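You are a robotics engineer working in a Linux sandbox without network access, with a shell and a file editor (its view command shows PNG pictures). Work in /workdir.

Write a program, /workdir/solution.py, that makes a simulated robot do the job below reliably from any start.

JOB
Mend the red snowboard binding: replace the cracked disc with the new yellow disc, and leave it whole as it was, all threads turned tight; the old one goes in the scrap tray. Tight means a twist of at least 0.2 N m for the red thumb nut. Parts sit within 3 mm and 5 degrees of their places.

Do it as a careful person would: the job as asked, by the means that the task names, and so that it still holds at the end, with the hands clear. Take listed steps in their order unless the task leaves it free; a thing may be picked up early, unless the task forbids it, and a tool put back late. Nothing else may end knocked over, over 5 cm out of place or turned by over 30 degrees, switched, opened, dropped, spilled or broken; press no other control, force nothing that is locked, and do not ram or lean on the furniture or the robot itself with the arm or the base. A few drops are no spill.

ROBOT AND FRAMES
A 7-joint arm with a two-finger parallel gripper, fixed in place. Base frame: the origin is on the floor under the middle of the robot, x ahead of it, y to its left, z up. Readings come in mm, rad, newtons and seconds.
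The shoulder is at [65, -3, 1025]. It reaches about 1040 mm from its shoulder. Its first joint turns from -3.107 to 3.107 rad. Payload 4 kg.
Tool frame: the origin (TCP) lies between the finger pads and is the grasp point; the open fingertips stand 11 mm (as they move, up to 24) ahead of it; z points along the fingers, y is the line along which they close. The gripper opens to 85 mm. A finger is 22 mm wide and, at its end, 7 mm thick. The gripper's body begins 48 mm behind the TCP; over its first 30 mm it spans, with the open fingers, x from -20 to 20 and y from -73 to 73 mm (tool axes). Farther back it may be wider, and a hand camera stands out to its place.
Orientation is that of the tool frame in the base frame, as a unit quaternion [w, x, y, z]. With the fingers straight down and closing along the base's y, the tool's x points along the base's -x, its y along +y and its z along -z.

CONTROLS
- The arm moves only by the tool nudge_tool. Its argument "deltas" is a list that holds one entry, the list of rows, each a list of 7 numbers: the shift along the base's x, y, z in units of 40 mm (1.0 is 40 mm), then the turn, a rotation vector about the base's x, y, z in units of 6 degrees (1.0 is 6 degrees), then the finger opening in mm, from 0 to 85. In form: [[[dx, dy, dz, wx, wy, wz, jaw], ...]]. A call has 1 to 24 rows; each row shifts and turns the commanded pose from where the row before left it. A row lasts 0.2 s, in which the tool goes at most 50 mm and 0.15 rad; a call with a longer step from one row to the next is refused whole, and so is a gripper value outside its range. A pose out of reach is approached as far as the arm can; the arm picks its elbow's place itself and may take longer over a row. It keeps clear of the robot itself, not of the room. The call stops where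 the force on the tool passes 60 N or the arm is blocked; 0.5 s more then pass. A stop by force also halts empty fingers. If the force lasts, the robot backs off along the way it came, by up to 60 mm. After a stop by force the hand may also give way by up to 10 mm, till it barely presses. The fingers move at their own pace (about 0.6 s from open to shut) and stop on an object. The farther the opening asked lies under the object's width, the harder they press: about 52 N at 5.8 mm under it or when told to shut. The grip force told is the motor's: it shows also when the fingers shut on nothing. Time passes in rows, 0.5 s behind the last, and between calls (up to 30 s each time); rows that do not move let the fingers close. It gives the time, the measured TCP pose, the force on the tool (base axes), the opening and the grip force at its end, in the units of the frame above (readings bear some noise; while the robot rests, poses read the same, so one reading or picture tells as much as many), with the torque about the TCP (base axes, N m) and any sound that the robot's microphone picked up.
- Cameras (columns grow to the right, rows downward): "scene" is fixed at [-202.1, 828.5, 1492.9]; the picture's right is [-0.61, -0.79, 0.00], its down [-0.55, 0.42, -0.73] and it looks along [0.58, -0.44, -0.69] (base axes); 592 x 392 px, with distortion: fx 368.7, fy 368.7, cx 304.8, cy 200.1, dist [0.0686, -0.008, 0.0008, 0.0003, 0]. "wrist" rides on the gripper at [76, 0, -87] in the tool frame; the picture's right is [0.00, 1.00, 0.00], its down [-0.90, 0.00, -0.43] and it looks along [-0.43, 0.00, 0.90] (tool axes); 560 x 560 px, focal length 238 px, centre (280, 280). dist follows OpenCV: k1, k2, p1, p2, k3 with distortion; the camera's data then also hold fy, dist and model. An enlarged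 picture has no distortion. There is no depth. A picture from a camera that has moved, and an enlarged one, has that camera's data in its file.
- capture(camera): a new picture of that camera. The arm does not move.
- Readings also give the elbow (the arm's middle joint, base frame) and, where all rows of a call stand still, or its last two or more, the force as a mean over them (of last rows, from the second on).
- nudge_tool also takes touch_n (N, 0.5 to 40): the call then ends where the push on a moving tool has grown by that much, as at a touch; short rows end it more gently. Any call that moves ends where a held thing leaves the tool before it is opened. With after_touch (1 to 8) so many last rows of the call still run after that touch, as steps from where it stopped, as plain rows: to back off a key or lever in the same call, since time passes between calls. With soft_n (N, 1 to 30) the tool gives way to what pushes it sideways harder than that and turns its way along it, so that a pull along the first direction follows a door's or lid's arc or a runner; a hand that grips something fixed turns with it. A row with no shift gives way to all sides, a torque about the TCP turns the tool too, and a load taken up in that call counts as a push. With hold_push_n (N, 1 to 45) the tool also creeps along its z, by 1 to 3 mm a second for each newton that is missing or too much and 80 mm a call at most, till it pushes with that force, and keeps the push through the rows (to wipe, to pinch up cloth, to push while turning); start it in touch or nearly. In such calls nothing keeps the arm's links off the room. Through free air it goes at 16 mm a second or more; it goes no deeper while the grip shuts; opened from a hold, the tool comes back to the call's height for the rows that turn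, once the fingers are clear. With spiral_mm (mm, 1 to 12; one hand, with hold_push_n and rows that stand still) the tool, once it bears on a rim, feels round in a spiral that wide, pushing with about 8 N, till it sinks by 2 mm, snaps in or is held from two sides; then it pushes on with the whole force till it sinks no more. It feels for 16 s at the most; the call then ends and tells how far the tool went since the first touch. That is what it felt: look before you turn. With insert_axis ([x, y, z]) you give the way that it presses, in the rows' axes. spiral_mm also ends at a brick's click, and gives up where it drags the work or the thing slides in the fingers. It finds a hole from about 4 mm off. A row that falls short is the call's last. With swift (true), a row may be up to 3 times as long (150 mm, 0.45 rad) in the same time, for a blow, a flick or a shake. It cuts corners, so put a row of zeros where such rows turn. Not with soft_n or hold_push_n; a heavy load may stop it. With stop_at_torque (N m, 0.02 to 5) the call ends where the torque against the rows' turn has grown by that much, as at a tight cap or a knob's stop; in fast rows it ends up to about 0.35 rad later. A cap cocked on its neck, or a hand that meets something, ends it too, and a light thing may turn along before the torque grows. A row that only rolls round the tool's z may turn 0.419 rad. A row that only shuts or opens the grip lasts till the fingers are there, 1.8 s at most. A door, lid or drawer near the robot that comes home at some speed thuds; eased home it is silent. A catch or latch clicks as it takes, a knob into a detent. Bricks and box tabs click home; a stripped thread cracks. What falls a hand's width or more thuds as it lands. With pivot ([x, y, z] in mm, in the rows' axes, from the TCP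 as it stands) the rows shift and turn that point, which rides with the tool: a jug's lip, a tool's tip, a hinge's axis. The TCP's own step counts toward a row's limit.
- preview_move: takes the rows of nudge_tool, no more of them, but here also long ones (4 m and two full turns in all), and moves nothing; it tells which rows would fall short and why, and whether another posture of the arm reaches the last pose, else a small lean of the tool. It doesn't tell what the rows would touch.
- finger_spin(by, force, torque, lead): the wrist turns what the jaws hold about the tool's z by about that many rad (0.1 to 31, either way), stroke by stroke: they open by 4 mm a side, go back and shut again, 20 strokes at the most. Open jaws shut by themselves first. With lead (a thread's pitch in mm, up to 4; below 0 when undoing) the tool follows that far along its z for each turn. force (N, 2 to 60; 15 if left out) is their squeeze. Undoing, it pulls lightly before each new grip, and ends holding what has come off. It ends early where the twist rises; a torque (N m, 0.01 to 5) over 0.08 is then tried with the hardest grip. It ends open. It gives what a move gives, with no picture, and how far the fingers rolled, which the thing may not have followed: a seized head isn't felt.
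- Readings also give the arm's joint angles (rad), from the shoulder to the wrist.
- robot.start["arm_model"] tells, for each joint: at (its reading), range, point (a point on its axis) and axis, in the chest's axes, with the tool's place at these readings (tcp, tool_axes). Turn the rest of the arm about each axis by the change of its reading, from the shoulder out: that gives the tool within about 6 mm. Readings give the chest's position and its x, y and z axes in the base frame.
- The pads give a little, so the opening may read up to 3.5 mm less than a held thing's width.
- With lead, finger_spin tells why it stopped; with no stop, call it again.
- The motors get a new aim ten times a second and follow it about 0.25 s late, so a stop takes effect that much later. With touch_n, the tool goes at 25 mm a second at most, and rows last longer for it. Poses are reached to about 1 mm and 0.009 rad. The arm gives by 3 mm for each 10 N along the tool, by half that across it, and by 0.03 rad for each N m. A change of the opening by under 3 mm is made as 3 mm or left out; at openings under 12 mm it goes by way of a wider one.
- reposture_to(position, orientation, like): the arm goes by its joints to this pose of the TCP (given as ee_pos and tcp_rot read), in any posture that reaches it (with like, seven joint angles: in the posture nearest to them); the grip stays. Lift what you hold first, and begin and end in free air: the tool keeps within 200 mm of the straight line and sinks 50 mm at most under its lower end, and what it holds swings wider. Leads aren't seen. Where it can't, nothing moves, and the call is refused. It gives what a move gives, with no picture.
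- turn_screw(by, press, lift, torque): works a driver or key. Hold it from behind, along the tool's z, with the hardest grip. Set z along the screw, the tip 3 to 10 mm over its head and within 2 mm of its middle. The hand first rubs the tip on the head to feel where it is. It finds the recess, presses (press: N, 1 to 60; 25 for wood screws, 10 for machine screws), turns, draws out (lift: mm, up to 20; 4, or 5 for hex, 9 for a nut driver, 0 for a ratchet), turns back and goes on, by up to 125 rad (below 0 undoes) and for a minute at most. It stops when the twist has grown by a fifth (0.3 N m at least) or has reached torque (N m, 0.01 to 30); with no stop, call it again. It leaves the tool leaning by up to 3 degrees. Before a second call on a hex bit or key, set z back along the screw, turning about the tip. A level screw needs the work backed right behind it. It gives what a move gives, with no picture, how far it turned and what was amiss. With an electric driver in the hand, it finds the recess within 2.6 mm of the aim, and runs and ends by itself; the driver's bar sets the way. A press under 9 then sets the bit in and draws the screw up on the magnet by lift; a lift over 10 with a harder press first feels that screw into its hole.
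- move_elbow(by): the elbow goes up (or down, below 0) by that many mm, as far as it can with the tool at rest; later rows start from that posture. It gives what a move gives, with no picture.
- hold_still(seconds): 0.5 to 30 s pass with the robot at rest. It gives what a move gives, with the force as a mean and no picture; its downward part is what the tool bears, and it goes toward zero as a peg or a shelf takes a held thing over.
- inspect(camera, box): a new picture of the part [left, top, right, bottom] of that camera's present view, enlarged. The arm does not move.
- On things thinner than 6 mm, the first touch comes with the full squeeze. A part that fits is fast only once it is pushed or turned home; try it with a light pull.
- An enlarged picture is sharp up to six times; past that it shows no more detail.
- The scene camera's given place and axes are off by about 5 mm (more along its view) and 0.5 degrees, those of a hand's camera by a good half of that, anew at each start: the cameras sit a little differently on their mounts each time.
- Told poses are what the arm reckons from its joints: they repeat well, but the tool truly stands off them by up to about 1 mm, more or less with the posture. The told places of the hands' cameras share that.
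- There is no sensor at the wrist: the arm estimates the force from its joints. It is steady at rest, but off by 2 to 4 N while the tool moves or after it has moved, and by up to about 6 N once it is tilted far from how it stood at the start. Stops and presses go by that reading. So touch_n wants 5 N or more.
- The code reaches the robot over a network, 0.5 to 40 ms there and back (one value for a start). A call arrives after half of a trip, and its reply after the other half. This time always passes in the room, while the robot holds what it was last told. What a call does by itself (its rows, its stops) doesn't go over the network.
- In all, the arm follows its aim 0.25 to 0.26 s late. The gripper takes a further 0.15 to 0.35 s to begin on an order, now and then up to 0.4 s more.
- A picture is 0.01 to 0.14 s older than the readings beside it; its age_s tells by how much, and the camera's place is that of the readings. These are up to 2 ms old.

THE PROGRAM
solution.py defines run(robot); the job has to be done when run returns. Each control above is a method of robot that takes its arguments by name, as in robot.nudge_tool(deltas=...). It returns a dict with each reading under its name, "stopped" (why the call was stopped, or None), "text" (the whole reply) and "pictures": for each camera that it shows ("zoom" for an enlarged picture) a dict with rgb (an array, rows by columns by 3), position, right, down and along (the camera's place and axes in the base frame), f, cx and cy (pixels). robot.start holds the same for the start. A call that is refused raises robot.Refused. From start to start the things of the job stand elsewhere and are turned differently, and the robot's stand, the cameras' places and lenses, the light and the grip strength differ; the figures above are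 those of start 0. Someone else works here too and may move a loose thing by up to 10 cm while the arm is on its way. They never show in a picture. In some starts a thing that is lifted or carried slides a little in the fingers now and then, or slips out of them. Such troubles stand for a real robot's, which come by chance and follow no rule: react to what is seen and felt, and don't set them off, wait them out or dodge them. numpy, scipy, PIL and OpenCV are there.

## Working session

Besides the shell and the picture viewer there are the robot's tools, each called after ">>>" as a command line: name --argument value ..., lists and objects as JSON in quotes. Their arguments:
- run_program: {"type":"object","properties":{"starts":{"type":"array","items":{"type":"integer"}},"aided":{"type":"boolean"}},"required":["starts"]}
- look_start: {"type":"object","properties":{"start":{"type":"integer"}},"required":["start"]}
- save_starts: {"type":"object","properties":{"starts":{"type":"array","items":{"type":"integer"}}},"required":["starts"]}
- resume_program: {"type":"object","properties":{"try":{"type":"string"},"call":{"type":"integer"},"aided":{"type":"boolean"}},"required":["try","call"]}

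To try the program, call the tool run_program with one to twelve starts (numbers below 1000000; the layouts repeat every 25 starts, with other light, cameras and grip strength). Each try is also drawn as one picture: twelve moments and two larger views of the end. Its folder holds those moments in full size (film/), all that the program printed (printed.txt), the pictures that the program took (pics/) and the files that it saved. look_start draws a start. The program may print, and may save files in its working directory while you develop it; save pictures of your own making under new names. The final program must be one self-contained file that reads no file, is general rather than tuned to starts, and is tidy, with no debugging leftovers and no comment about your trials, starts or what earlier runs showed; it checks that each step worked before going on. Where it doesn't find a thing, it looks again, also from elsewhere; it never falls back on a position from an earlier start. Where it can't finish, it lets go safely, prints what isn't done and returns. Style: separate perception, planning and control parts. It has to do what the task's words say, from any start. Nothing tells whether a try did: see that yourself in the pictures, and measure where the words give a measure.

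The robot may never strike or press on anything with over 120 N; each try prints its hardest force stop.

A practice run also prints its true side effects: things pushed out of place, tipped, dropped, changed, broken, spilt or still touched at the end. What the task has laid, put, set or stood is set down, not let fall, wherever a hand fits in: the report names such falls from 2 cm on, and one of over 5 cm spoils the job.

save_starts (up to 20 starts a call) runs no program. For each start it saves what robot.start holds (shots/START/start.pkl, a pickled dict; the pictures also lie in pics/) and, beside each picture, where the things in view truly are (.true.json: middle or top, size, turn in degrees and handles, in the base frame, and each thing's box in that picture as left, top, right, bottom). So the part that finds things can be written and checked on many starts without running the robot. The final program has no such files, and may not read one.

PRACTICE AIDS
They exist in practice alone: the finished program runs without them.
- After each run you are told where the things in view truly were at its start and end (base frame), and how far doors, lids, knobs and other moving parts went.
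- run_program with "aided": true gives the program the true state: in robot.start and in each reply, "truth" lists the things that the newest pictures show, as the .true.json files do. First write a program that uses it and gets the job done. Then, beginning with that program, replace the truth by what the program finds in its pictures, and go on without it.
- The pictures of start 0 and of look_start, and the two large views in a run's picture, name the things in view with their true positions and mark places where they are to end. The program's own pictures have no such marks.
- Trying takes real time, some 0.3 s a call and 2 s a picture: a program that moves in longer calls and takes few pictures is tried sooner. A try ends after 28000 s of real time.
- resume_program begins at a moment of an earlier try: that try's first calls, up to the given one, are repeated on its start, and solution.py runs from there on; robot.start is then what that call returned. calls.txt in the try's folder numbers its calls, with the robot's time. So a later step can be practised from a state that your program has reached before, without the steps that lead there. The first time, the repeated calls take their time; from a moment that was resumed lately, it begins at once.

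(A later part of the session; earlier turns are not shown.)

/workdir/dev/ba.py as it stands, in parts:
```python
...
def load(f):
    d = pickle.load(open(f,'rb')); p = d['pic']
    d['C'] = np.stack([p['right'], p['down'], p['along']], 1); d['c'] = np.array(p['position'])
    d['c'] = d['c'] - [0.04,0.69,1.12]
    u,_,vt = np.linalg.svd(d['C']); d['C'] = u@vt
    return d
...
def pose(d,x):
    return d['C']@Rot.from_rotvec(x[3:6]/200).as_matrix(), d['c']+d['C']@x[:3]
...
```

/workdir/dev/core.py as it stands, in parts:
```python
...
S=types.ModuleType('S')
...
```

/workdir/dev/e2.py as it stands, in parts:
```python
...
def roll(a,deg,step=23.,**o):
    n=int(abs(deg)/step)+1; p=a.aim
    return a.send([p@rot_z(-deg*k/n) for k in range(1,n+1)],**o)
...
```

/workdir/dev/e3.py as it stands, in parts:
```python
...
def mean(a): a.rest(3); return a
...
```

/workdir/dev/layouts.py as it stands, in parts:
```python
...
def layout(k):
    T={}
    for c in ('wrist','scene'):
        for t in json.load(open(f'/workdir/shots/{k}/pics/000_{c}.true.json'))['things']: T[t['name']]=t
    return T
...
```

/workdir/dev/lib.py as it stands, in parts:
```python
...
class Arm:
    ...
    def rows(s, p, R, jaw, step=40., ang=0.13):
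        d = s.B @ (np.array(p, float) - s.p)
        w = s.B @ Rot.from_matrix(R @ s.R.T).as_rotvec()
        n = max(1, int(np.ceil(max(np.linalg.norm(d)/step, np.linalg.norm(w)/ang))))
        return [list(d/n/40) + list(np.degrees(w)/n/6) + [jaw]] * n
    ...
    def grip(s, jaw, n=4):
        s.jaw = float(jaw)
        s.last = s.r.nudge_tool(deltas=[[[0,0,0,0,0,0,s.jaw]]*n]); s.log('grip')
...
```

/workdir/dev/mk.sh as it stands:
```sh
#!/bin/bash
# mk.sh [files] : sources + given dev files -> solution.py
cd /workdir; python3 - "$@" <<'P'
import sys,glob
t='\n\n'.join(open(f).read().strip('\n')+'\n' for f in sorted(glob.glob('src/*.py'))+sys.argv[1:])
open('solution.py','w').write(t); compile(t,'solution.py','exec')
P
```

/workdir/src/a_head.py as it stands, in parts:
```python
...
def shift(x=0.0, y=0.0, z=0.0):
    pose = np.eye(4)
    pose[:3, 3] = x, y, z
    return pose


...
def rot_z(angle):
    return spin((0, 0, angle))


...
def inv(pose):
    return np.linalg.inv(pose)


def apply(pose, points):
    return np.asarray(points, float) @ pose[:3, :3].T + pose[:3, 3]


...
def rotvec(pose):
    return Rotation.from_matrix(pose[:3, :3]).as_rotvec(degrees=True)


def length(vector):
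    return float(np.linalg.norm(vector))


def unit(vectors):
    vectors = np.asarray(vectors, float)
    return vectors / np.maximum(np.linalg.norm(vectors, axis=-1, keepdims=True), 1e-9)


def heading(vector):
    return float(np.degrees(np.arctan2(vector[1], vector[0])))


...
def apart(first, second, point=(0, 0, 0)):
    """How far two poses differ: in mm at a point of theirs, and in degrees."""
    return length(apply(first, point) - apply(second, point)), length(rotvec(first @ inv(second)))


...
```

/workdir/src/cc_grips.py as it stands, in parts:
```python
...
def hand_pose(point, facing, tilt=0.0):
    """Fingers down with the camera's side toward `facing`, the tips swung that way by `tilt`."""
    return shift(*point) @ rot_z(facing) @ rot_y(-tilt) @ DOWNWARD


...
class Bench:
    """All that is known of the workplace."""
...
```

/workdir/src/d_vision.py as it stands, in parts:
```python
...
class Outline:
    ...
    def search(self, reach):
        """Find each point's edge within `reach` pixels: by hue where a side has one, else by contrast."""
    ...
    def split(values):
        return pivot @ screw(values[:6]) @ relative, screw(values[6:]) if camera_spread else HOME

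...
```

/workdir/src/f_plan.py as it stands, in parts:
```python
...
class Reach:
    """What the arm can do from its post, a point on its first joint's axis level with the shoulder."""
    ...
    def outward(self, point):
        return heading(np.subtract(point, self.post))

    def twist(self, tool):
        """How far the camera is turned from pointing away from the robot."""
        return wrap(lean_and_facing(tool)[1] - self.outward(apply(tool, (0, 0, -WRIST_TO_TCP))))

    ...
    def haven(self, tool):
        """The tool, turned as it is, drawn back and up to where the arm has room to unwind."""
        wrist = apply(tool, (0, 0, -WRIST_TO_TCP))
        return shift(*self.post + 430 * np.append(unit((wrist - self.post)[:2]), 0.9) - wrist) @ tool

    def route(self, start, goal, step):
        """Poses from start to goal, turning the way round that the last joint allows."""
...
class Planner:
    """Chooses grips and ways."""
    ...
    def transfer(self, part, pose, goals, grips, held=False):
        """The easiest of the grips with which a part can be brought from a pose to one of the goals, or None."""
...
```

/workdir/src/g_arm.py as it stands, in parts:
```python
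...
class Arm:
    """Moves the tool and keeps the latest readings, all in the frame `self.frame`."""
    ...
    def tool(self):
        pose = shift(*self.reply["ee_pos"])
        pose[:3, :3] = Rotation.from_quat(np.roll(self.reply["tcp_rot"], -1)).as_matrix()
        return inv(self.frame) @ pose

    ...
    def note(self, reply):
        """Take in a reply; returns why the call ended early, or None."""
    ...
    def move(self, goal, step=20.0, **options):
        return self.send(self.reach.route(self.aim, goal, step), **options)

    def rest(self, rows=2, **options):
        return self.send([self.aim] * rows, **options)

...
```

```bash
cd /workdir/dev; python3 - <<'P'
import pickle,numpy as np
s=pickle.load(open('/workdir/shots/0/start.pkl','rb'))
print(s.keys())
am=s['arm_model']
print(am if not isinstance(am,dict) else {k:(v if k!='joints' else [(j['at'],j['range']) for j in v]) for k,v in am.items()})
P
grep -n "sag\|move_elbow\|joint 7\|joint 6" ../runs/023_start*/log.txt | cut -c1-220 | head -60
```

```text
dict_keys(['stopped', 'text', 'time_s', 'ee_pos', 'tcp_rot', 'wrist_force', 'wrist_torque', 'grip_width', 'grasp_force', 'joint angles', 'elbow', 'chest position', 'chest axes', 'pictures', 'arm_model'])
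{'at': [1.0376, 0.28955, -0.04922, 1.46747, 0.01449, 1.38474, 2.0546], 'range': [[-3.05433, 3.05433], [-2.19911, 2.19911], [-3.05433, 3.05433], [0.03491, 2.53073], [-3.05433, 3.05433], [-2.04204, 2.04204], [-3.05433, 3.05433]], 'point': [[60.0, 0.0, -128.4], [64.6, -2.7, 0.0], [100.6, 45.7, 201.6], [125.5, 100.4, 403.3], [215.1, 284.8, 364.9], [263.3, 377.1, 345.3], [263.2, 377.2, 177.9]], 'axis': [[0.0, 0.0, 1.0], [-0.8612, 0.5082, 0.0], [-0.1451, -0.2458, -0.9584], [-0.8842, 0.467, 0.0141], [-0.4567, -0.8702, 0.1848], [-0.8855, 0.4646, -0.0002], [-0.0003, -0.0001, 1.0]], 'slides': [False, False, False, False, False, False, False], 'tcp': [263.2, 377.2, 35.8], 'tool_axes': [[-1.0, -0.0006, -0.0003], [-0.0006, 1.0, 0.0001], [0.0003, 0.0001, -1.0]]}
../runs/023_start0/log.txt:3:[20]  move_elbow {'by': 65.96833749237564} [  70.   40.   30.   72.    1.   77. -104.]
../runs/023_start0/log.txt:14:[50]   move_elbow {'by': 124.69326892583885} [ 80.  50.  19. 121. -15. -46. -13.]
../runs/023_start0/log.txt:73:[278]    move_elbow {'by': 33.44912200207787} [ 25.  39. -25.  79.  13.  61.  45.]
../runs/023_start0/log.txt:77:[314]    move_elbow {'by': 56.395642281138436} [  8.  59. -16.  66. -25.  77. 127.]
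../runs/023_start0/log.txt:98:[462]    move_elbow {'by': 28.02546842522713} [ 13.  50. -19.  77.  18.  57.   7.]
../runs/023_start0/log.txt:152:[569]     move_elbow {'by': 40.20192716622441} [ 69.  54.  21. 102. -14. -30. -11.]
../runs/023_start0/log.txt:153:[575]     move_elbow {'by': 75.2996388202506} [ 22.  50. -20.  84. -65.  19. 100.]
../runs/023_start0/log.txt:169:[675]      move_elbow {'by': 28.81292206908853} [ 54.  58.  26.  52. -23.  73. -78.]
../runs/023_start0/log.txt:182:[707]    sag 22 [ 25.  48. -32.  83.  30.  57. 137.] p=[24.3  0.9 60.2] l=[-1. -1.] f=158 F=[-0. -1.  1.] w=24.8
../runs/023_start0/log.txt:206:[904]     move_elbow {'by': 40.60267763625231} [ 28.  41. -23.  94.  21.  48. 142.]
../runs/023_start1/log.txt:3:[18]  move_elbow {'by': 55.646991291353146} [  86.   34.   32.   82.    3.   74. -105.]
../runs/023_start1/log.txt:14:[50]   move_elbow {'by': 35.41693853141524} [ 43.  46. -18. 104.  74. -22. -35.]
../runs/023_start1/log.txt:46:[120]    move_elbow {'by': 40.418703271992285} [  70.   38.   27.   95.  160.  -52. -171.]
../runs/023_start1/log.txt:53:[139]    move_elbow {'by': 59.07650318833663} [  94.   48.   45.   88.  142.  -60. -174.]
../runs/023_start1/log.txt:55:[140]   sag 36 [  94.   48.   45.   88.  142.  -60. -174.] p=[  9.7 135.4  59.1] l=[0. 0.] f=-0 F=[-1.  2. -0.] w=53.7
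../runs/023_start1/log.txt:63:[150]  move_elbow {'by': 55.05373469774901} [ 109.   34.   83.  114.  126.  -52. -129.]
../runs/023_start1/log.txt:65:[151] sag 60 [ 109.   34.   83.  114.  126.  -52. -129.] p=[-13.5  -0.8 179. ] l=[  3. -20.] f=9 F=[-2. -0. -1.] w=85.2
../runs/023_start1/log.txt:68:[154]    move_elbow {'by': 81.85514617605344} [  69.   39.   26.   91.  161.  -55. -162.]
../runs/023_start1/log.txt:71:[175]    ! out of reach, approached as far as the arm can: row 12 (row 12: joint 7 at its end (1 is at the shoulder); short by 0.0 mm and 0.3
../runs/023_start1/log.txt:77:[280]    move_elbow {'by': 108.4641512453382} [ 56.  40.  26. 101. 156. -44. -46.]
../runs/023_start1/log.txt:78:[289]   sag 54 [  72.   48.   54.  101.  133.  -55. -133.] p=[  -0.9 -120.6   38.2] l=[-0. -1.] f=1 F=[-1.  2.  0.] w=24.9
../runs/023_start1/log.txt:87:[297]    move_elbow {'by': 44.867324201654185} [  73.   34.   28.  101.  160.  -50. -161.]
../runs/023_start1/log.txt:90:[318]    ! out of reach, approached as far as the arm can: row 12 (row 12: joint 6, 7 at its end (1 is at the shoulder); short by 1.0 mm and 
../runs/023_start1/log.txt:96:[426]    move_elbow {'by': 116.6701173295454} [ 47.  41.  25.  98. 157. -45. -47.]
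../runs/023_start1/log.txt:97:[435]   sag 44 [  61.   47.   49.   99.  136.  -54. -128.] p=[  -2.3 -184.2   39. ] l=[-0. -1.] f=1 F=[-0.  1.  0.] w=24.3
../runs/023_start1/log.txt:107:[444]   sag 25 [  91.   32.   48.  122.  123.  -25. -137.] p=[-17.    0.1  76.4] l=[ -0. -20.] f=0 F=[ 0.  2. -0.] w=43.2
../runs/023_start1/log.txt:119:[471]     move_elbow {'by': 30.071625671672308} [  91.   56.   21.   70.  153.  -38. -167.]
../runs/023_start1/log.txt:133:[489]    sag 28 [ 100.   51.   41.   72.  138.  -50. -154.] p=[ 93.8 326.  108.9] l=[ 11. -17.] f=35 F=[ 0.  1. -1.] w=85.2
../runs/023_start1/log.txt:136:[492]     sag 26 [  99.   47.   47.   52.  142.  -72. -162.] p=[103.5 332.7 255.3] l=[ 11. -17.] f=35 F=[-1.  2. -2.] w=85.2
../runs/023_start1/log.txt:144:[534]  sag 26 [  86.   56.   47.   42.  133.  -58. -163.] p=[268.1 290.9 243.6] l=[ 15. -32.] f=26 F=[-1.  2. -0.] w=85.2
../runs/023_start1/log.txt:148:[542]  sag 29 [  94.   38.   52.   71.  143.  -65. -156.] p=[120.  168.3 254. ] l=[  7. -19.] f=22 F=[-2.  2. -1.] w=85.2
../runs/023_start1/log.txt:161:[577]    sag 28 [  99.   47.   50.   52.  140.  -73. -162.] p=[104.1 335.7 255. ] l=[ 12. -17.] f=35 F=[-1.  1. -1.] w=85.2
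../runs/023_start1/log.txt:164:[583]     move_elbow {'by': 282.740544705976} [ 108.   87.  138.   62.   67. -109. -172.]
../runs/023_start1/log.txt:169:[589]    sag 297 [ 109.   88.  140.   63.   66. -109. -175.] p=[ 85.7 346.  197.5] l=[  2. -25.] f=14 F=[-1.  2.  0.] w=85.2
../runs/023_start1/log.txt:170:[594]     move_elbow {'by': 139.8136924765136} [ 76.  42.  28.  75. 122. -64. -70.]
../runs/023_start1/log.txt:182:[675]     move_elbow {'by': 46.26722822311615} [ 52.  48. -18.  97.  83. -19. -45.]
../runs/023_start1/log.txt:191:[702]  sag 22 [ 79.  60. -31.  63.  44.  48. -40.] p=[ 40.9 437.9  43.7] l=[ 11. -17.] f=32 F=[-2.  2. -1.] w=30.0
../runs/023_start1/log.txt:193:[704]   sag 22 [ 79.  62. -30.  64.  44.  45. -42.] p=[ 40.6 438.1  17. ] l=[ 11. -17.] f=32 F=[-1.  1. -0.] w=30.0
../runs/023_start1/log.txt:218:[753]   sag 24 [ 59.  67. -35.  46.  35.  64. -11.] p=[178.1 244.3  34.5] l=[ 5. -9.] f=30 F=[-1.  1.  1.] w=85.2
../runs/023_start1/log.txt:220:[755]   sag 25 [ 59.  67. -35.  46.  35.  64. -10.] p=[178.2 244.1  34.8] l=[ 5. -9.] f=30 F=[-1. -0. -0.] w=85.2
../runs/023_start1/log.txt:225:[772]    move_elbow {'by': 70.17960098011434} [ 32.  40. -25.  98.  10.  43.  76.]
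../runs/023_start1/log.txt:248:[820]    sag 26 [ 32.  44. -36.  93.  33.  51. 133.] p=[23.7 -1.  60. ] l=[-0. -2.] f=168 F=[-1.  1. -1.] w=24.9
../runs/023_start1/log.txt:274:[968]    sag 28 [ 28.  41. -40. 103.  34.  48. 130.] p=[-25.2  -0.7  60.8] l=[ 1. -1.] f=169 F=[-0.  2.  2.] w=24.3
../runs/023_start3/log.txt:2:[5]  move_elbow {'by': 49.88854139647037} [-112.  -11.  -89.   86.  -11.   94. -158.]
../runs/023_start3/log.txt:3:[10]  move_elbow {'by': 29.946850180013314} [-142.  -32. -155.   82.    7.   74. -107.]
../runs/023_start3/log.txt:5:[23] sag 26 [-162.  -36. -136.   83.  -39.   86.  141.] p=[  6.5 -16.6 191.2] l=[19.  7.] f=110 F=[-3. -1. -1.] w=85.2
../runs/023_start3/log.txt:7:[27]  move_elbow {'by': 35.92349719965412} [-173.  -36. -157.  101.  -18.   47.  134.]
../runs/023_start3/log.txt:12:[38]   move_elbow {'by': 39.241009924796884} [-129.  -39. -156.   59.  -20.   63.   13.]
../runs/023_start3/log.txt:18:[48]   move_elbow {'by': 47.20361000104138} [-113.  -67. -159.   39.   22.   62.  -80.]
../runs/023_start3/log.txt:22:[66]    move_elbow {'by': 34.5810697217037} [-152.  -27. -151.  102.  -16.   55.   98.]
../runs/023_start3/log.txt:29:[86]    move_elbow {'by': 33.304441724518085} [-173.  -42. -148.   82.  -23.   62.  119.]
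../runs/023_start3/log.txt:38:[97]    move_elbow {'by': 33.89686879231263} [-174.  -40. -147.   82.  -46.   74.  102.]
../runs/023_start3/log.txt:45:[116]    move_elbow {'by': 79.45649127724158} [-175.  -47. -111.  102.  -57.   89.  143.]
../runs/023_start3/log.txt:47:[116]   sag 85 [-175.  -47. -111.  102.  -57.   89.  143.] p=[ -63.5 -197.5  123.5] l=[24. -5.] f=62 F=[-2.  1.  0.] w=6.0
../runs/023_start3/log.txt:56:[129]    move_elbow {'by': 218.69894701973703} [-157.  -36. -155.   97.  -19.   50.   10.]
../runs/023_start3/log.txt:63:[150]   sag 29 [-136.  -46. -142.   89.  -32.   57.    4.] p=[  9.5 134.8  60. ] l=[0. 1.] f=0 F=[-1.  1. -0.] w=53.7
../runs/023_start3/log.txt:73:[162]   sag 25 [-150.  -40. -141.   93.  -29.   57.   28.] p=[23.8 -0.3 87.5] l=[0. 0.] f=10 F=[-1.  1. -0.] w=34.5
../runs/023_start3/log.txt:81:[288]    move_elbow {'by': 79.28334738065982} [-175.  -38. -160.  104.  -19.   40.   27.]
../runs/023_start3/log.txt:90:[299]   sag 24 [-145.  -36. -139.  103.  -29.   52.   29.] p=[-25.   -0.   88.1] l=[-0. -0.] f=10 F=[-1. -0. -1.] w=34.5
../runs/023_start3/log.txt:98:[425]    move_elbow {'by': 73.53430833752714} [-172.  -43. -142.  100.  -34.   49.   46.]
```

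```bash
cd /workdir/dev; cat layouts.py; ls ../shots; ls ../runs/023_start54 | head -20; head -30 ../runs/023_start54/calls.txt | cut -c1-250
```

```text
import json, pickle, numpy as np
def layout(k):
    T={}
    for c in ('wrist','scene'):
        for t in json.load(open(f'/workdir/shots/{k}/pics/000_{c}.true.json'))['things']: T[t['name']]=t
    return T
if __name__=='__main__':
    for k in range(13):
        T=layout(k); b=T['red baseplate']; yaw=b['yaw']+90
        s=np.array(T['red highback']['centre'][:2])-b['centre'][:2]; a=np.degrees(np.arctan2(s[1],s[0]))
        yaw=yaw+180*round((a-yaw)/180); c,sn=np.cos(np.radians(yaw)),np.sin(np.radians(yaw)); R=np.array([[c,-sn],[sn,c]])
        O=np.array(b['centre'][:2])-R@[4.2,0]; f=lambda p:(R.T@(np.array(p[:2])-O)).round().tolist()
        y=T.get('yellow disc'); t=T.get('bind scrap'); st=pickle.load(open(f'/workdir/shots/{k}/start.pkl','rb'))
        print(k,O.round(),yaw,'robot',f([60,0]),'disc',y and (f(y['centre']),y['yaw']+90-yaw,round(np.hypot(y['centre'][0]-60,y['centre'][1]))),'tray',t and (f(t['top']),t['yaw']-yaw),'tcp',f(st['ee_pos']),st['ee_pos'][2],st['joint angles'][6],st['chest position'][2])
0
1
10
11
12
2
3
4
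5
6
7
8
9
001_spots.jpg
001_spots.pkl
002_rec.jpg
002_rec.pkl
003_cal.jpg
003_cal.pkl
004_cal.jpg
004_cal.pkl
005_spots.jpg
005_spots.pkl
006_rec.jpg
006_rec.pkl
007_spots.jpg
007_spots.pkl
008_rec.jpg
008_rec.pkl
009_hand.jpg
009_hand.pkl
010_hand.jpg
010_hand.pkl
1 0.3 s capture
2 6.2 s nudge_tool
3 9.0 s nudge_tool
4 9.8 s nudge_tool
5 9.8 s inspect
6 15.1 s nudge_tool
7 15.8 s nudge_tool
8 15.8 s inspect
9 19.8 s nudge_tool
10 21.9 s move_elbow
11 22.6 s nudge_tool
12 22.7 s inspect
13 26.0 s nudge_tool
14 29.0 s nudge_tool
15 29.9 s nudge_tool
16 36.5 s nudge_tool
17 37.2 s nudge_tool
18 37.9 s nudge_tool
19 37.9 s capture
20 39.2 s nudge_tool
21 39.2 s inspect
22 41.7 s nudge_tool
23 42.4 s nudge_tool
24 42.4 s capture
25 46.5 s nudge_tool
26 47.2 s nudge_tool
27 47.2 s inspect
28 51.5 s nudge_tool
29 53.2 s move_elbow
30 53.9 s nudge_tool
```

```bash
cd /workdir/dev; cat > t20.py <<'P'
from core import *
from layouts import layout
def droop(R,tool):
    wrist=S.apply(tool,(0,0,-S.WRIST_TO_TCP))-R.post; span=S.length(wrist)
    corner=np.arccos((span**2+S.FOREARM**2-S.UPPER_ARM**2)/(2*span*S.FOREARM)); slope=np.arcsin(wrist[2]/span)-corner
    f,u=(np.append(S.unit(wrist[:2])*np.cos(a),np.sin(a)) for a in (slope,slope-np.pi/2))
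    return np.degrees([np.arccos(f@tool[:3,2]),np.arcsin(u@tool[:3,2])]).round()
S.LEAST_DROOP=float(sys.argv[1])
for k in range(13):
    T=layout(k); bp=T['red baseplate']; yaw=bp['yaw']+90
    s=np.array(T['red highback']['centre'][:2])-bp['centre'][:2]; yaw+=180*round((S.heading(s)-yaw)/180)
    F=S.shift(*bp['centre'][:2],772)@S.rot_z(yaw)@S.shift(-4.2,0,0); post=S.apply(S.inv(F),(60,0,1025))
    b=S.Bench(); R=S.Reach(post); P=S.Planner(b,R); out=[]
    y=T.get('yellow disc'); tr=T.get('bind scrap')
    if y: b.new_disc.pose=S.shift(*S.apply(S.inv(F),y['centre'])[:2],-32.5)@S.rot_z(y['yaw']+90-yaw)
    if tr: b.tray.pose=S.shift(*S.apply(S.inv(F),tr['top'])[:2],-32)@S.rot_z(tr['yaw']-yaw)
    def do(p,goals):
        r=P.transfer(p,p.pose,goals,p.grips)
        if r is None: out.append(p.name[:4]+' NONE'); p.pose=goals[0]; return
        if 'disc' in p.name or 'high' in p.name: out.append(f"{p.name[:4]} {r.cost:.0f} w{r.grip.width} {droop(R,p.pose@r.grip.pose)}{droop(R,r.goal@r.grip.pose)}")
        p.pose=r.goal; p.fast=False
    for p in (b.strap,b.highback,b.footbed,*b.nuts): do(p,[p.park])
    if tr: do(b.old_disc,[b.tray.pose@S.shift(0,0,3.5)@S.rot_z(a) for a in range(0,360,30)])
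    else: b.old_disc.pose=None
    if y: do(b.new_disc,[S.HOME,S.rot_z(180)])
    print(k,post[:2].round(),y and b.new_disc.pose is not None and S.apply(S.inv(F),y['centre'])[:2].round(),out)
P
python3 t20.py -90
```

```text
0 [-523.   28.] [193. 170.] ['high 8 w6 [72. 59.][67. 58.]', 'crac 8 w30 [47. 47.][52. 52.]', 'yell 37 w80 [57. 57.][47. 45.]']
1 [-472.  -72.] [183. 247.] ['high 7 w6 [59. 49.][54. 46.]', 'crac 20 w30 [25. 25.][57. 57.]', 'yell 38 w80 [57. 57.][40. 38.]']
2 [-472.  -72.] [221. 327.] ['high 7 w6 [59. 49.][54. 46.]', 'crac 8 w30 [42. 42.][59. 59.]', 'yell 40 w30 [51. 43.][89. 87.]']
3 [-455.  -80.] [116. 488.] ['high 7 w6 [57. 47.][53. 45.]', 'crac 8 w30 [40. 40.][57. 57.]', 'yell 54 w80 [56. 55.][41. 34.]']
4 [-522.   78.] [182. 320.] ['high 8 w6 [76. 62.][72. 63.]', 'crac 8 w30 [48. 48.][47. 47.]', 'yell 20 w30 [69. 68.][31. 31.]']
5 [-572. -122.] [127. 361.] ['high 7 w6 [69. 58.][58. 48.]', 'crac 19 w30 [38. 38.][57. 57.]', 'yell 64 w80 [54. 49.][56. 41.]']
6 [-622.  -23.] [164. 311.] ['high 16 w6 [80. 57.][73. 54.]', 'crac 18 w30 [43. 43.][55. 55.]', 'yell 60 w80 [44. 43.][68. 52.]']
7 [-573.  -23.] [179. 391.] ['high 7 w6 [75. 61.][66. 56.]', 'crac 8 w30 [54. 54.][64. 64.]', 'yell 50 w30 [50. 47.][ 2. -2.]']
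8 [-573.  -23.] [128. 388.] ['high 7 w6 [75. 61.][66. 56.]', 'crac 8 w30 [54. 54.][64. 64.]', 'yell 33 w30 [57. 56.][18. 18.]']
9 [-472.  -72.] [196. 327.] ['high 7 w6 [59. 49.][54. 46.]', 'crac 8 w30 [42. 42.][57. 57.]', 'yell 34 w30 [60. 56.][8. 7.]']
10 [-572.  -73.] [167. 318.] ['high 7 w6 [72. 59.][62. 52.]', 'crac 8 w30 [54. 54.][71. 71.]', 'yell 40 w30 [53. 52.][10.  9.]']
11 [-622.  -72.] [107. 375.] ['high 10 w6 [82. 65.][66. 56.]', 'crac 18 w30 [44. 44.][57. 57.]', 'yell 44 w30 [40. 40.][7. 6.]']
12 [-572.  -73.] [146. 444.] ['high 7 w6 [72. 59.][62. 52.]', 'crac 8 w30 [54. 54.][71. 71.]', 'yell 68 w80 [39. 38.][62. 43.]']
```

```bash
cd /workdir/dev; python3 - <<'P'
import pickle,numpy as np
np.set_printoptions(suppress=True,precision=0,linewidth=200)
for k in range(13):
    s=pickle.load(open(f'/workdir/shots/{k}/start.pkl','rb'))
    print(k,np.degrees(s['joint angles']),s['ee_pos'],s['chest position'],s['tcp_rot'])
P
sed -n 1,16p ../runs/023_start1/log.txt | cut -c1-200; sed -n 1,8p ../runs/023_start3/log.txt | cut -c1-200;  grep -h "move_elbow" ../runs/02[0-3]_start*/log.txt | awk '{print}' | python3 -c "
import sys,re,numpy as np
J=np.array([[float(x) for x in re.search(r'\} \[(.*)\]',l)[1].split()] for l in sys.stdin])
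print(len(J)); print('j3 big',np.mean(abs(J[:,2])>90),'j6 neg',np.mean(J[:,5]<0), 'j5 big',np.mean(abs(J[:,4])>100))"
```

```text
0 [ 59.  17.  -3.  84.   1.  79. 118.] [263.4, 377.2, 1060.6] [0.0, 0.4, 1024.9] [0.0, 0.0, 1.0, 0.0]
1 [ 54.   3.  -1.  92.   0.  85. 125.] [255.0, 276.2, 1108.4] [0.2, -0.1, 1024.7] [0.0, 0.0, 1.0, 0.0]
2 [98.  9.  1. 78. -0. 94. 83.] [11.7, 376.0, 1150.7] [0.1, -0.0, 1025.0] [0.0, -0.001, 1.0, 0.0]
3 [-119.  -29.  -70.   86.  -28.  103. -135.] [375.6, -26.8, 1147.6] [-0.0, -0.2, 1024.7] [0.001, 0.0, 1.0, 0.0]
4 [  19.   14.   39.   90.   -9.   79. -159.] [453.7, -74.0, 1063.7] [-0.1, -0.1, 1024.8] [0.0, 0.0, 1.0, 0.0]
5 [ -5.  19. -40.  69.  12.  96. 148.] [449.8, 154.2, 1150.7] [0.1, 0.1, 1024.9] [0.001, 0.0, 1.0, 0.0]
6 [88.  8. -2. 87.  0. 85. 90.] [59.2, 372.2, 1103.1] [-0.1, 0.1, 1024.8] [0.0, 0.0, 1.0, 0.002]
7 [ 65.   5.  -0.  84.   0.  91. 115.] [205.3, 315.3, 1142.3] [0.1, -0.1, 1024.7] [0.0, 0.0, 1.0, 0.0]
8 [ 70.   6.   0.  92.   0.  82. 110.] [176.4, 331.8, 1091.3] [0.1, 0.0, 1024.7] [-0.001, 0.0, 1.0, -0.001]
9 [98.  9. -3. 81.  0. 89. 79.] [-9.7, 376.3, 1125.5] [-0.0, -0.1, 1024.9] [-0.001, 0.0, 1.0, 0.0]
10 [95. 16.  3. 76. -1. 88. 87.] [34.8, 432.1, 1105.9] [-0.1, 0.1, 1024.8] [0.0, 0.001, 1.0, 0.0]
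11 [87. 20.  0. 81. -0. 78. 94.] [86.9, 451.6, 1047.0] [-0.0, -0.0, 1024.8] [0.0, 0.0, 1.0, -0.001]
12 [ 58.  16.  -1.  81.   0.  84. 121.] [279.6, 364.8, 1086.7] [-0.1, -0.0, 1024.8] [-0.001, 0.0, 1.0, 0.001]
[0] spots 001 [[347.0, 402.0, 838.0], [359.0, 272.0, 838.0]]
[8] recognise 002 [10.  0. 68.] [ 15.1 -11.2  8.2][ 0. -0. -0.9] 0.94 1s
[18]  move_elbow {'by': 55.646991291353146} [  86.   34.   32.   82.    3.   74. -105.]
[20] calibrate 003 [ 1.6 0.9 -5.9][-0. -0. -0.] 0.96 post [-472.  -74.  254.] z 771.22 TRUTH-err [ 0.1  0.7 -0.4] dyaw -0.1 tilt 0.0/0
[27]    ! stopped in row 12: F touch
[27] feel 22.5 p=[  -1.2 -120.6   24.9] l=[-0.  0.] f=-92 F=[-1.  1.  2.] w=0.0
[28] calibrate 004 [0. 0. 0.4][-0. -0.  0.1] 0.96 post [-472.  -73.  253.] z 771.66 TRUTH-err [0.2 0.7 0.1] dyaw -0.0 tilt 0.0/0
[28] find_tray
[36]  spots 005 [[298.0, 296.0, -10.0], [308.0, 136.0, -10.0], [47.0, 462.0, -10.0], [23.0, 376.0, -10.0], [302.0, 18.0, -10.0]]
[37]  recognise 006 [ 47. 462. -10.] [ 38.7 438.4 -32.4][-0.1 -0.3 92.1] 0.96 2s
[37] tray [ 38.7 438.4 -32.4][-0.1 -0.3 92.1] TRUTH-err [-0.4  0.6  7.1] dyaw 0.0 tilt 0.3/None
[37] search yellow disc
[41]  spots 007 [[179.0, 254.0, -10.0]]
[50]   move_elbow {'by': 35.41693853141524} [ 43.  46. -18. 104.  74. -22. -35.]
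[53]  recognise 008 [179. 254. -10.] [183.1 247. -31.9][ -0.2 -0.1 -60.2] 0.97 5s
[53] found [183.1 247. -31.9][ -0.2 -0.1 -60.2] TRUTH-err [0.4 0.9 0.7] dyaw -0.3 tilt 0.2/0
[0] spots 001 [[551.0, 84.0, 838.0], [444.0, 185.0, 838.0]]
[5]  move_elbow {'by': 49.88854139647037} [-112.  -11.  -89.   86.  -11.   94. -158.]
[10]  move_elbow {'by': 29.946850180013314} [-142.  -32. -155.   82.    7.   74. -107.]
[13] recognise 002 [10.  0. 68.] [ 4.3 -11.  5.4][-0. -0. -0.2] 0.86 1s
[23] sag 26 [-162.  -36. -136.   83.  -39.   86.  141.] p=[  6.5 -16.6 191.2] l=[19.  7.] f=110 F=[-3. -1. -1.] w=85.2
[24] calibrate 003 [-2.7 3.5 0.2][ 0. -0.  0.1] 0.94 post [-455.  -80.  252.] z 773.15 TRUTH-err [ 0.1 -0.1  1.6] dyaw 0.0 tilt 0.0/0
[27]  move_elbow {'by': 35.92349719965412} [-173.  -36. -157.  101.  -18.   47.  134.]
[31]    ! stopped in row 13: F touch
322
j3 big 0.2360248447204969 j6 neg 0.20186335403726707 j5 big 0.10248447204968944
```

```bash
cd /workdir; cat > dev/e4.py <<'P'
import time
def run(robot):
    np.set_printoptions(suppress=True,precision=1,linewidth=200)
    a=Arm(robot)
    def show(tag,r):
        print(tag,round(r.get('time_s',-1),1) if 'time_s' in r else None,np.degrees(r['joint angles']).round() if 'joint angles' in r else None,[k for k in r],flush=True)
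        print('   ',' | '.join(l[:400] for l in r['text'].split('\n') if not l.startswith(('time_s','wrist_','grip_w','grasp_f','joint a','elbow','chest','truth'))))
    def repost(tool,like):
        try:
            t=time.time()
            r=robot.reposture_to(position=tool[:3,3].tolist(),orientation=np.roll(Rotation.from_matrix(tool[:3,:3]).as_quat(),1).tolist(),like=np.radians(like).tolist())
            a.note(r); a.aim=a.tool; show(f'repost {like} {time.time()-t:.1f}',r); print('   err',apart(a.tool,tool))
        except robot.Refused as e: print('refused',like,e)
    def preview(goal):
        poses=a.reach.route(a.aim,goal,100); poses=poses[::-(len(poses)//24+1)][::-1]; rows=[]; last=a.aim
        for p in poses:
            rows.append([*(p[:3,3]-last[:3,3])/40,*rotvec(p@inv(last))/6,85]); last=p
        t=time.time(); r=robot.preview_move(deltas=[np.array(rows).tolist()]); show(f'preview {len(rows)} {time.time()-t:.1f}',r)
        print({k:v for k,v in r.items() if k not in('text','pictures','truth')})
    show('start',robot.start)
    h=a.reach.haven(a.tool); print(h[:3,3],a.reach.twist(h)); a.move(h); a.rest(); show('haven',a.reply)
    o=a.reach.outward(h[:3,3]); up=hand_pose(h[:3,3],o)
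    repost(up,[o,20,0,80,0,80,0])
    preview(hand_pose(h[:3,3],o+158)); preview(hand_pose(h[:3,3],o-158)); preview(shift(*600*unit(h[:3,3]*(1,1,0)))@up)
    s=hand_pose(h[:3,3],o+60)
    repost(s,[o,20,0,80,170,-80,120])
    preview(hand_pose(h[:3,3],o-100))
    repost(s,[o,20,0,80,0,80,-60])
    repost(s,[o-170,-20,170,80,0,80,-60])
    repost(s,[o,20,0,80,0,80,-60])
    s=hand_pose(h[:3,3],o+150)
    repost(s,[o,20,0,80,170,-80,30])
    repost(s,[o,20,0,80,0,80,-150])
P
dev/mk.sh dev/e4.py
```

```text
(no output)
```

>>> run_program --starts '[3,1]' --aided true

```text
start 3: the program ran to its end; ended at 40 s after 13 calls; force stops 0; side effects: none; picture: runs/024_start3/film.png
truly, at the start (base frame, mm): red baseplate middle [519.0, 80.0, 788.0], turned -90.0 degrees; yellow disc middle [631.0, 568.0, 748.0], turned -154.0 degrees; red-striped footbed middle [520.0, 80.0, 792.0], turned -90.0 degrees; red highback middle [583.0, 80.0, 849.0], turned -90.0 degrees; red strap middle [480.0, 80.0, 829.0], turned -90.0 degrees; cracked disc middle [515.0, 80.0, 781.0], turned -90.0 degrees; bind scrap top [440.0, 480.0, 744.0], turned -90.0 degrees; blue strap middle [480.0, -240.0, 829.0], turned -90.0 degrees; blue highback middle [583.0, -240.0, 849.0], turned -90.0 degrees; blue-striped footbed middle [519.0, -240.0, 792.0], turned -90.0 degrees; green disc middle [515.0, -240.0, 781.0], turned -90.0 degrees; blue baseplate middle [519.0, -240.0, 788.0], turned -90.0 degrees
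truly, at the end (base frame, mm): red baseplate middle [519.0, 80.0, 788.0], turned -90.0 degrees; yellow disc middle [631.0, 568.0, 748.0], turned -154.0 degrees; red-striped footbed middle [520.0, 80.0, 792.0], turned -90.0 degrees; red highback middle [583.0, 80.0, 849.0], turned -90.0 degrees; red strap middle [480.0, 80.0, 829.0], turned -90.0 degrees; cracked disc middle [515.0, 80.0, 781.0], turned -90.0 degrees; bind scrap top [440.0, 480.0, 744.0], turned -90.0 degrees; blue strap middle [480.0, -240.0, 829.0], turned -90.0 degrees; blue highback middle [583.0, -240.0, 849.0], turned -90.0 degrees; blue-striped footbed middle [519.0, -240.0, 792.0], turned -90.0 degrees; blue baseplate middle [519.0, -240.0, 788.0], turned -90.0 degrees; green disc middle [515.0, -240.0, 781.0], turned -90.0 degrees
stopped': None, 'would fall short': 'row 3, 4, 5, 6, 7 (row 3: joint 6 at its end (1 is at the shoulder); short by 64.0 mm and 0.0 rad; no clear posture reaches the last pose from here)'}
repost [-4.8202178746981605, 20, 0, 80, 170, -80, 120] 5.9 14.2 [-14.  17. -14.  77.   4.  87.  56.] ['stopped', 'text', 'time_s', 'ee_pos', 'tcp_rot', 'wrist_force', 'wrist_torque', 'grip_width', 'grasp_force', 'joint angles', 'elbow', 'chest position', 'chest axes', 'truth', 'pictures']
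    ee_pos: [489.1, -36.2, 1102.2] | tcp_rot: [0.0, 0.887, 0.463, -0.001]
   err (0.1846057733233041, 0.12581415680717656)
preview 21 0.2 None None ['stopped', 'text', 'every row is in reach', 'truth', 'pictures']
    every row is in reach
{'stopped': None, 'every row is in reach': ''}
repost [-4.8202178746981605, 20, 0, 80, 0, 80, -60] 5.2 17.5 [-45.  31. -72.  75.  29.  94.  34.] ['stopped', 'text', 'time_s', 'ee_pos', 'tcp_rot', 'wrist_force', 'wrist_torque', 'grip_width', 'grasp_force', 'joint angles', 'elbow', 'chest position', 'chest axes', 'truth', 'pictures']
    ee_pos: [489.4, -36.6, 1102.2] | tcp_rot: [0.001, 0.886, 0.464, -0.001]
   err (0.37440488012289463, 0.1917329036394423)
repost [-174.82021787469816, -20, 170, 80, 0, 80, -60] 7.1 21.5 [-4. 16.  1. 77. -0. 87. 61.] ['stopped', 'text', 'time_s', 'ee_pos', 'tcp_rot', 'wrist_force', 'wrist_torque', 'grip_width', 'grasp_force', 'joint angles', 'elbow', 'chest position', 'chest axes', 'truth', 'pictures']
    ee_pos: [489.1, -36.5, 1102.2] | tcp_rot: [-0.002, 0.886, 0.463, -0.003]
   err (0.11566460586945695, 0.4132963002109462)
repost [-4.8202178746981605, 20, 0, 80, 0, 80, -60] 7.3 25.4 [-45.  31. -71.  75.  29.  94.  34.] ['stopped', 'text', 'time_s', 'ee_pos', 'tcp_rot', 'wrist_force', 'wrist_torque', 'grip_width', 'grasp_force', 'joint angles', 'elbow', 'chest position', 'chest axes', 'truth', 'pictures']
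    ee_pos: [489.4, -36.8, 1102.6] | tcp_rot: [-0.002, 0.887, 0.462, -0.002]
   err (0.6525972375255796, 0.35866157957270217)
repost [-4.8202178746981605, 20, 0, 80, 170, -80, 30] 22.5 40.1 [ 19.  17.  34.  78. 170. -88. -21.] ['stopped', 'text', 'time_s', 'ee_pos', 'tcp_rot', 'wrist_force', 'wrist_torque', 'grip_width', 'grasp_force', 'joint angles', 'elbow', 'chest position', 'chest axes', 'truth', 'pictures']
    ee_pos: [489.3, -36.5, 1102.0] | tcp_rot: [-0.002, 0.3, 0.954, 0.0]
   err (0.3099891337648365, 0.2472827718091917)
refused [-4.8202178746981605, 20, 0, 80, 0, 80, -150] it found no way there; nothing moved

start 1: the program ran to its end; ended at 28 s after 13 calls; force stops 0; side effects: none; picture: runs/024_start1/film.png
truly, at the start (base frame, mm): red baseplate middle [346.0, 388.0, 788.0], turned -45.0 degrees; yellow disc middle [298.0, 689.0, 748.0], turned -105.0 degrees; red-striped footbed middle [346.0, 389.0, 792.0], turned -45.0 degrees; red highback middle [391.0, 434.0, 849.0], turned -45.0 degrees; red strap middle [318.0, 361.0, 829.0], turned -45.0 degrees; cracked disc middle [343.0, 385.0, 781.0], turned -45.0 degrees; bind scrap top [61.0, 723.0, 744.0], turned 137.0 degrees; blue strap middle [544.0, 134.0, 829.0], turned -45.0 degrees
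truly, at the end (base frame, mm): red baseplate middle [346.0, 388.0, 788.0], turned -45.0 degrees; yellow disc middle [298.0, 689.0, 748.0], turned -105.0 degrees; red-striped footbed middle [346.0, 389.0, 792.0], turned -45.0 degrees; red highback middle [391.0, 434.0, 849.0], turned -45.0 degrees; red strap middle [318.0, 361.0, 829.0], turned -45.0 degrees; cracked disc middle [343.0, 385.0, 781.0], turned -45.0 degrees; bind scrap top [61.0, 723.0, 744.0], turned 137.0 degrees; blue strap middle [544.0, 134.0, 829.0], turned -45.0 degrees; blue highback middle [617.0, 207.0, 849.0], turned -45.0 degrees; blue-striped footbed middle [572.0, 162.0, 792.0], turned -45.0 degrees
in reach
{'stopped': None, 'every row is in reach': ''}
preview 7 0.6 None None ['stopped', 'text', 'would fall short', 'truth', 'pictures']
    would fall short: row 3, 4, 5, 6, 7 (row 3: joint 6 at its end (1 is at the shoulder); short by 62.0 mm and 0.0 rad; no clear posture reaches the last pose from here)
{'stopped': None, 'would fall short': 'row 3, 4, 5, 6, 7 (row 3: joint 6 at its end (1 is at the shoulder); short by 62.0 mm and 0.0 rad; no clear posture reaches the last pose from here)'}
repost [54.814985975238095, 20, 0, 80, 170, -80, 120] 5.3 13.1 [ 47.  17. -11.  77.   3.  87.  57.] ['stopped', 'text', 'time_s', 'ee_pos', 'tcp_rot', 'wrist_force', 'wrist_torque', 'grip_width', 'grasp_force', 'joint angles', 'elbow', 'chest position', 'chest axes', 'truth', 'pictures']
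    ee_pos: [307.9, 351.3, 1102.4] | tcp_rot: [0.001, 0.541, 0.841, -0.001]
   err (0.21645309312307387, 0.35857618664667673)
preview 20 0.2 None None ['stopped', 'text', 'every row is in reach', 'truth', 'pictures']
    every row is in reach
{'stopped': None, 'every row is in reach': ''}
repost [54.814985975238095, 20, 0, 80, 0, 80, -60] 6.5 16.8 [ 12.  34. -80.  76.  34.  96.  29.] ['stopped', 'text', 'time_s', 'ee_pos', 'tcp_rot', 'wrist_force', 'wrist_torque', 'grip_width', 'grasp_force', 'joint angles', 'elbow', 'chest position', 'chest axes', 'truth', 'pictures']
    ee_pos: [308.0, 351.0, 1101.6] | tcp_rot: [0.002, 0.54, 0.842, 0.0]
   err (0.6887161207305286, 0.2803401290568948)
refused [-115.1850140247619, -20, 170, 80, 0, 80, -60] it found no way there; nothing moved
repost [54.814985975238095, 20, 0, 80, 0, 80, -60] 1.4 17.5 [ 12.  34. -80.  76.  34.  96.  29.] ['stopped', 'text', 'time_s', 'ee_pos', 'tcp_rot', 'wrist_force', 'wrist_torque', 'grip_width', 'grasp_force', 'joint angles', 'elbow', 'chest position', 'chest axes', 'truth', 'pictures']
    ee_pos: [307.8, 351.1, 1101.8] | tcp_rot: [0.002, 0.539, 0.842, 0.001]
   err (0.4964863746928771, 0.2644279974255804)
refused [54.814985975238095, 20, 0, 80, 170, -80, 30] it found no way there; nothing moved
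repost [54.814985975238095, 20, 0, 80, 0, 80, -150] 16.5 28.4 [ 103.   34.   88.   79.  -34.   98. -176.] ['stopped', 'text', 'time_s', 'ee_pos', 'tcp_rot', 'wrist_force', 'wrist_torque', 'grip_width', 'grasp_force', 'joint angles', 'elbow', 'chest position', 'chest axes', 'truth', 'pictures']
    ee_pos: [308.1, 351.8, 1102.3] | tcp_rot: [0.002, -0.215, 0.977, -0.001]
   err (0.4900341188360623, 0.25622162285791883)
```

```bash
cd /workdir; sed "s/\['stopped.*//" runs/024_start3/printed.txt | cut -c1-260 | head -24
```

```text
start 0.0 [-119.  -29.  -70.   86.  -28.  103. -135.] 
    ee_pos: [375.6, -26.8, 1147.6] | tcp_rot: [0.001, 0.0, 1.0, 0.0]
[ 489.1  -36.4 1102.2] -175.17285144267373
haven 2.9 [-142.  -38.  -89.   76.  -39.  102. -136.] 
    ee_pos: [488.6, -36.3, 1101.8] | tcp_rot: [0.001, 0.0, 1.0, 0.0] | mean force: [-1.88, 1.44, -0.75] | joints allow a turn about the tool's z of: [0.873, -5.934]
repost [-4.8202178746981605, 20, 0, 80, 0, 80, 0] 12.4 10.5 [-6. 16. -1. 77.  0. 87. -0.] 
    ee_pos: [489.0, -35.9, 1102.3] | tcp_rot: [0.001, 0.999, -0.043, 0.0]
   err (0.5034111649903897, 0.15823375740668325)
preview 20 1.0 None None 
    every row is in reach
{'stopped': None, 'every row is in reach': ''}
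preview 20 0.2 None None 
    every row is in reach
{'stopped': None, 'every row is in reach': ''}
preview 7 0.6 None None 
    would fall short: row 3, 4, 5, 6, 7 (row 3: joint 6 at its end (1 is at the shoulder); short by 64.0 mm and 0.0 rad; no clear posture reaches the last pose from here)
{'stopped': None, 'would fall short': 'row 3, 4, 5, 6, 7 (row 3: joint 6 at its end (1 is at the shoulder); short by 64.0 mm and 0.0 rad; no clear posture reaches the last pose from here)'}
repost [-4.8202178746981605, 20, 0, 80, 170, -80, 120] 5.9 14.2 [-14.  17. -14.  77.   4.  87.  56.] 
    ee_pos: [489.1, -36.2, 1102.2] | tcp_rot: [0.0, 0.887, 0.463, -0.001]
   err (0.1846057733233041, 0.12581415680717656)
preview 21 0.2 None None 
    every row is in reach
{'stopped': None, 'every row is in reach': ''}
repost [-4.8202178746981605, 20, 0, 80, 0, 80, -60] 5.2 17.5 [-45.  31. -72.  75.  29.  94.  34.] 
```

```bash
cd /workdir/runs; for d in 019_* 020_* 021_* 022_* 023_*; do n=$(grep -c "out of reach" $d/log.txt); f=$(grep "move_elbow\|sag " $d/log.txt | python3 -c "
import sys,re
for l in sys.stdin:
    J=[float(x) for x in re.search(r' \[ *(-?\d.*?)\]',l[5:])[1].split()]
    if abs(J[4])>100: print('flip at',l[:7]); break
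"); [ $n -gt 0 -o -n "$f" ] && echo $d $n $f $(grep "out of reach" $d/log.txt | head -2 | sed 's/.*as the arm can//;s/(1 is at the shoulder)//' | cut -c1-80); done
```

```text
021_start11 1 : row 2 (row 2: joint 6 at its end ; short by 10.0 mm and 0.0
021_start3 1 : row 1
021_start4 0 flip at [172]
021_start5 20 flip at [330] : row 16 (row 16: joint 6 at its end ; short by 14.0 mm and 0. : row 1 (row 1: joint 5, 6 at its end ; short by 4.0 mm and 0.
021_start9 0 flip at [180]
022_start11 1 flip at [174] : row 1
022_start3 3 : row 1 : row 1
022_start5 0 flip at [174]
022_start6 13 flip at [1238] : row 15 (row 15: joint 7 at its end ; short by 3.0 mm and 0.0 : row 2 (row 2: joint 7 at its end ; short by 5.0 mm and 0.122
022_start7 4 : row 1 : row 1
023_start1 9 flip at [120] : row 1 : row 1
023_start3 5 : row 1 : row 1
023_start54 19 flip at [121] : row 11 (row 11: joint 7 at its end ; short by 0.0 mm and 0.1 : row 12 (row 12: joint 7 at its end ; short by 0.0 mm and 0.3
023_start77 1 : row 1
023_start79 18 flip at [494] : row 10 (row 10: joint 7 at its end ; short by 5.0 mm and 0.1 : row 1 (row 1: joint 7 at its end ; short by 6.0 mm and 0.14
023_start9 1 : row 1
```

```bash
cd /workdir/runs; for d in 022_start7 023_start77 023_start9 023_start3 022_start3; do echo == $d; grep -B2 -A1 "out of reach" $d/log.txt | cut -c1-230 | head -24; done
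```

```text
== 022_start7
[1223]  STOPOVER strap [-30.5 -15.5 -29.1][ 4.5 50.5 -0.2] -> ('[ -24.1 -128.3 -27.3][-22.3 48.  55.7]', '[-64.5 -5.4 90.3][-77.6 54.3 -54.3]', 3) 4s
[1256]    move_elbow {'by': 54.913854276227084} [-11.  47. -53. 117. -50.  -0. -12.]
[1256]      ! out of reach, approached as far as the arm can: row 1
[1256]   sag 60 [-11.  47. -53. 117. -50.  -0. -12.] p=[-30.2 -46.4 108.9] l=[ 23. -39.] f=-86 F=[ 1. -1. -2.] w=22.4
--
[1271]   found [-30.8 -15.3 -28.7][ 4.5 50.7 -0.2] TRUTH-err [-0.8 -0.1 -0.9] dyaw 4.5 tilt 50.9/52
[1303]    move_elbow {'by': 56.16198175840685} [-11.  47. -53. 118. -50.  -1. -11.]
[1305]      ! out of reach, approached as far as the arm can: row 1
[1305]   sag 61 [-11.  47. -53. 118. -50.  -1. -11.] p=[-29.8 -45.3 108.6] l=[ 23. -39.] f=-86 F=[ 2. -2. -0.] w=22.4
--
[1441]  STOPOVER strap [-30.8 -13.8 -28.4][ 5.8 50.7 -2.2] -> ('[ -9.9 -97. -26.9][ 44.3 35.2 -85.6]', '[-61.1 -10.9 90.3][ 42.5 100.2 100.2]', 17) 4s
[1478]    move_elbow {'by': 158.04563051310492} [-15.  59. -43. 102. -47.  35. 176.]
[1481]      ! out of reach, approached as far as the arm can: row 1
[1481]   sag 54 [-15.  59. -43. 102. -47.  35. 176.] p=[-25.9 -66.2  97. ] l=[ 48. -35.] f=101 F=[ 2. -2. -2.] w=22.4
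--
[1496]   found [-30.8 -14.2 -28.4][ 5.6 50.6 -2.2] TRUTH-err [-0.2 -0.6 -0.6] dyaw 4.5 tilt 50.9/52
[1533]    move_elbow {'by': 88.43559711496795} [-16.  60. -46. 101. -41.  33. 172.]
[1534]      ! out of reach, approached as far as the arm can: row 1
[1534]   sag 63 [-16.  60. -46. 101. -41.  33. 172.] p=[-24.4 -65.7  95.7] l=[ 48. -35.] f=101 F=[ 0. -2. -2.] w=22.4
== 023_start77
[39]  spots 007 [[212.0, 329.0, -10.0]]
[48]   move_elbow {'by': 57.773440386158455} [ 41.  55. -33.  90. -74.   9. 118.]
[54]     ! out of reach, approached as far as the arm can: row 1
[54]  sag 29 [ 41.  55. -33.  90. -74.   9. 118.] p=[166.1 263.9  88.3] l=[ 42. -28.] f=56 F=[ 0.  1. -2.] w=85.1
== 023_start9
[43]  spots 007 [[188.0, 331.0, -10.0]]
[52]   move_elbow {'by': 58.13340067927601} [ 38.  54. -38.  93. -71.   6. 118.]
[57]     ! out of reach, approached as far as the arm can: row 1
[57]  sag 38 [ 38.  54. -38.  93. -71.   6. 118.] p=[142.6 259.7  93.4] l=[ 42. -27.] f=57 F=[ 1.  0. -1.] w=85.3
== 023_start3
[112]     load [ 0.9 0.5 18.8][ 0. -0. -0.2] TRUTH-err [ 0.   0.1 -0.6] dyaw -0.2 tilt 0.0/0
[116]    move_elbow {'by': 79.45649127724158} [-175.  -47. -111.  102.  -57.   89.  143.]
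[116]      ! out of reach, approached as far as the arm can: row 1
[116]   sag 85 [-175.  -47. -111.  102.  -57.   89.  143.] p=[ -63.5 -197.5  123.5] l=[24. -5.] f=62 F=[-2.  1.  0.] w=6.0
--
[418]     load [-25.7 -0.  41.1][ 0.1  0.2 170.5] TRUTH-err [-0.9 -0.1 -0.7] dyaw 6.4 tilt 0.1/0
[425]    move_elbow {'by': 73.53430833752714} [-172.  -43. -142.  100.  -34.   49.   46.]
[427]      ! out of reach, approached as far as the arm can: row 1
[427]   sag 28 [-172.  -43. -142.  100.  -34.   49.   46.] p=[  -0.4 -185.1   38.3] l=[0. 0.] f=0 F=[ 1. -0. -2.] w=24.3
--
[666]    sag 23 [-156.  -35. -140.   98.  -34.   56.   89.] p=[ 16.6 -39.9 107.8] l=[ 5. -3.] f=59 F=[0. 1. 0.] w=85.2
[672]     move_elbow {'by': 394.6440830901062} [ -82. -106.  -76.  114.  -58.   58.  -43.]
[673]       ! out of reach, approached as far as the arm can: row 1
[673]    sag 399 [ -82. -106.  -76.  114.  -58.   58.  -43.] p=[-50.8  37.9  96.7] l=[-49. -41.] f=-51 F=[ 0.  2. -0.] w=85.2
--
[1126] bring highback
[1130]    move_elbow {'by': 111.81621197948249} [-175.  -54. -104.  101.  -61.   96.  149.]
[1131]      ! out of reach, approached as far as the arm can: row 1
[1136]   sag 116 [-175.  -54. -104.  101.  -61.   96.  148.] p=[ -65.7 -215.   118.2] l=[24. -5.] f=62 F=[-1.  3.  0.] w=30.0
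[1137]   confirm highback 072 True 0.95 moved [0.4 0.1] [-152.3 -159.5 -34.5][ 0.1 0.3 -0.2] TRUTH-err [ 0.2  0.1 -1.2] dyaw -0.3 tilt 0.3/0
[1139]    move_elbow {'by': 111.00269773700524} [-175.  -53. -104.  101.  -61.   96.  148.]
[1140]      ! out of reach, approached as far as the arm can: row 1
[1140]   sag 116 [-175.  -53. -104.  101.  -61.   96.  148.] p=[ -65.8 -214.9  118.5] l=[24. -5.] f=62 F=[-1.  1.  1.] w=30.0
== 022_start3
[114]     load [ 0.5 0.2 18.7][-0.1 0.1 -0.1] TRUTH-err [ 0.5  0.2 -0.6] dyaw -0.0 tilt 0.1/0
[118]    move_elbow {'by': 82.94579746630967} [-175.  -49. -112.  103.  -58.   87.  145.]
[119]      ! out of reach, approached as far as the arm can: row 1
[119]   sag 88 [-175.  -49. -112.  103.  -58.   87.  145.] p=[ -64.  -197.1  102.8] l=[23. -4.] f=62 F=[-2.  1.  1.] w=6.0
--
[560]  found [ 18.3 -19.4 14.6][ 17.2 -35.6 127.1] TRUTH-err [-0.  -0.1 -0.8] dyaw -18.3 tilt 31.6/149
[592]    move_elbow {'by': 37.06995286973995} [-175.  -48. -139.   94.  -57.   79.  149.]
[593]      ! out of reach, approached as far as the arm can: row 1
[593]   sag 35 [-175.  -48. -139.   94.  -57.   79.  149.] p=[ 18.6 -55.9  73.3] l=[32.  1.] f=91 F=[-1.  2. -0.] w=33.9
[594]   confirm thumb nut 047 True 0.94 moved [0.5 4.1] [ 18.6 -19.1 14.9][ 15.6 -35.7 123.2] TRUTH-err [-0.   0.2 -0.4] dyaw -18.3 tilt 31.6/149
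[595]    move_elbow {'by': 32.7446811417762} [-173.  -47. -137.   97.  -60.   77.  152.]
[596]      ! out of reach, approached as far as the arm can: row 1
[596]   sag 38 [-173.  -47. -137.   97.  -60.   77.  152.] p=[ 16.  -54.9  74.1] l=[31. -2.] f=91 F=[0. 1. 0.] w=33.9
```

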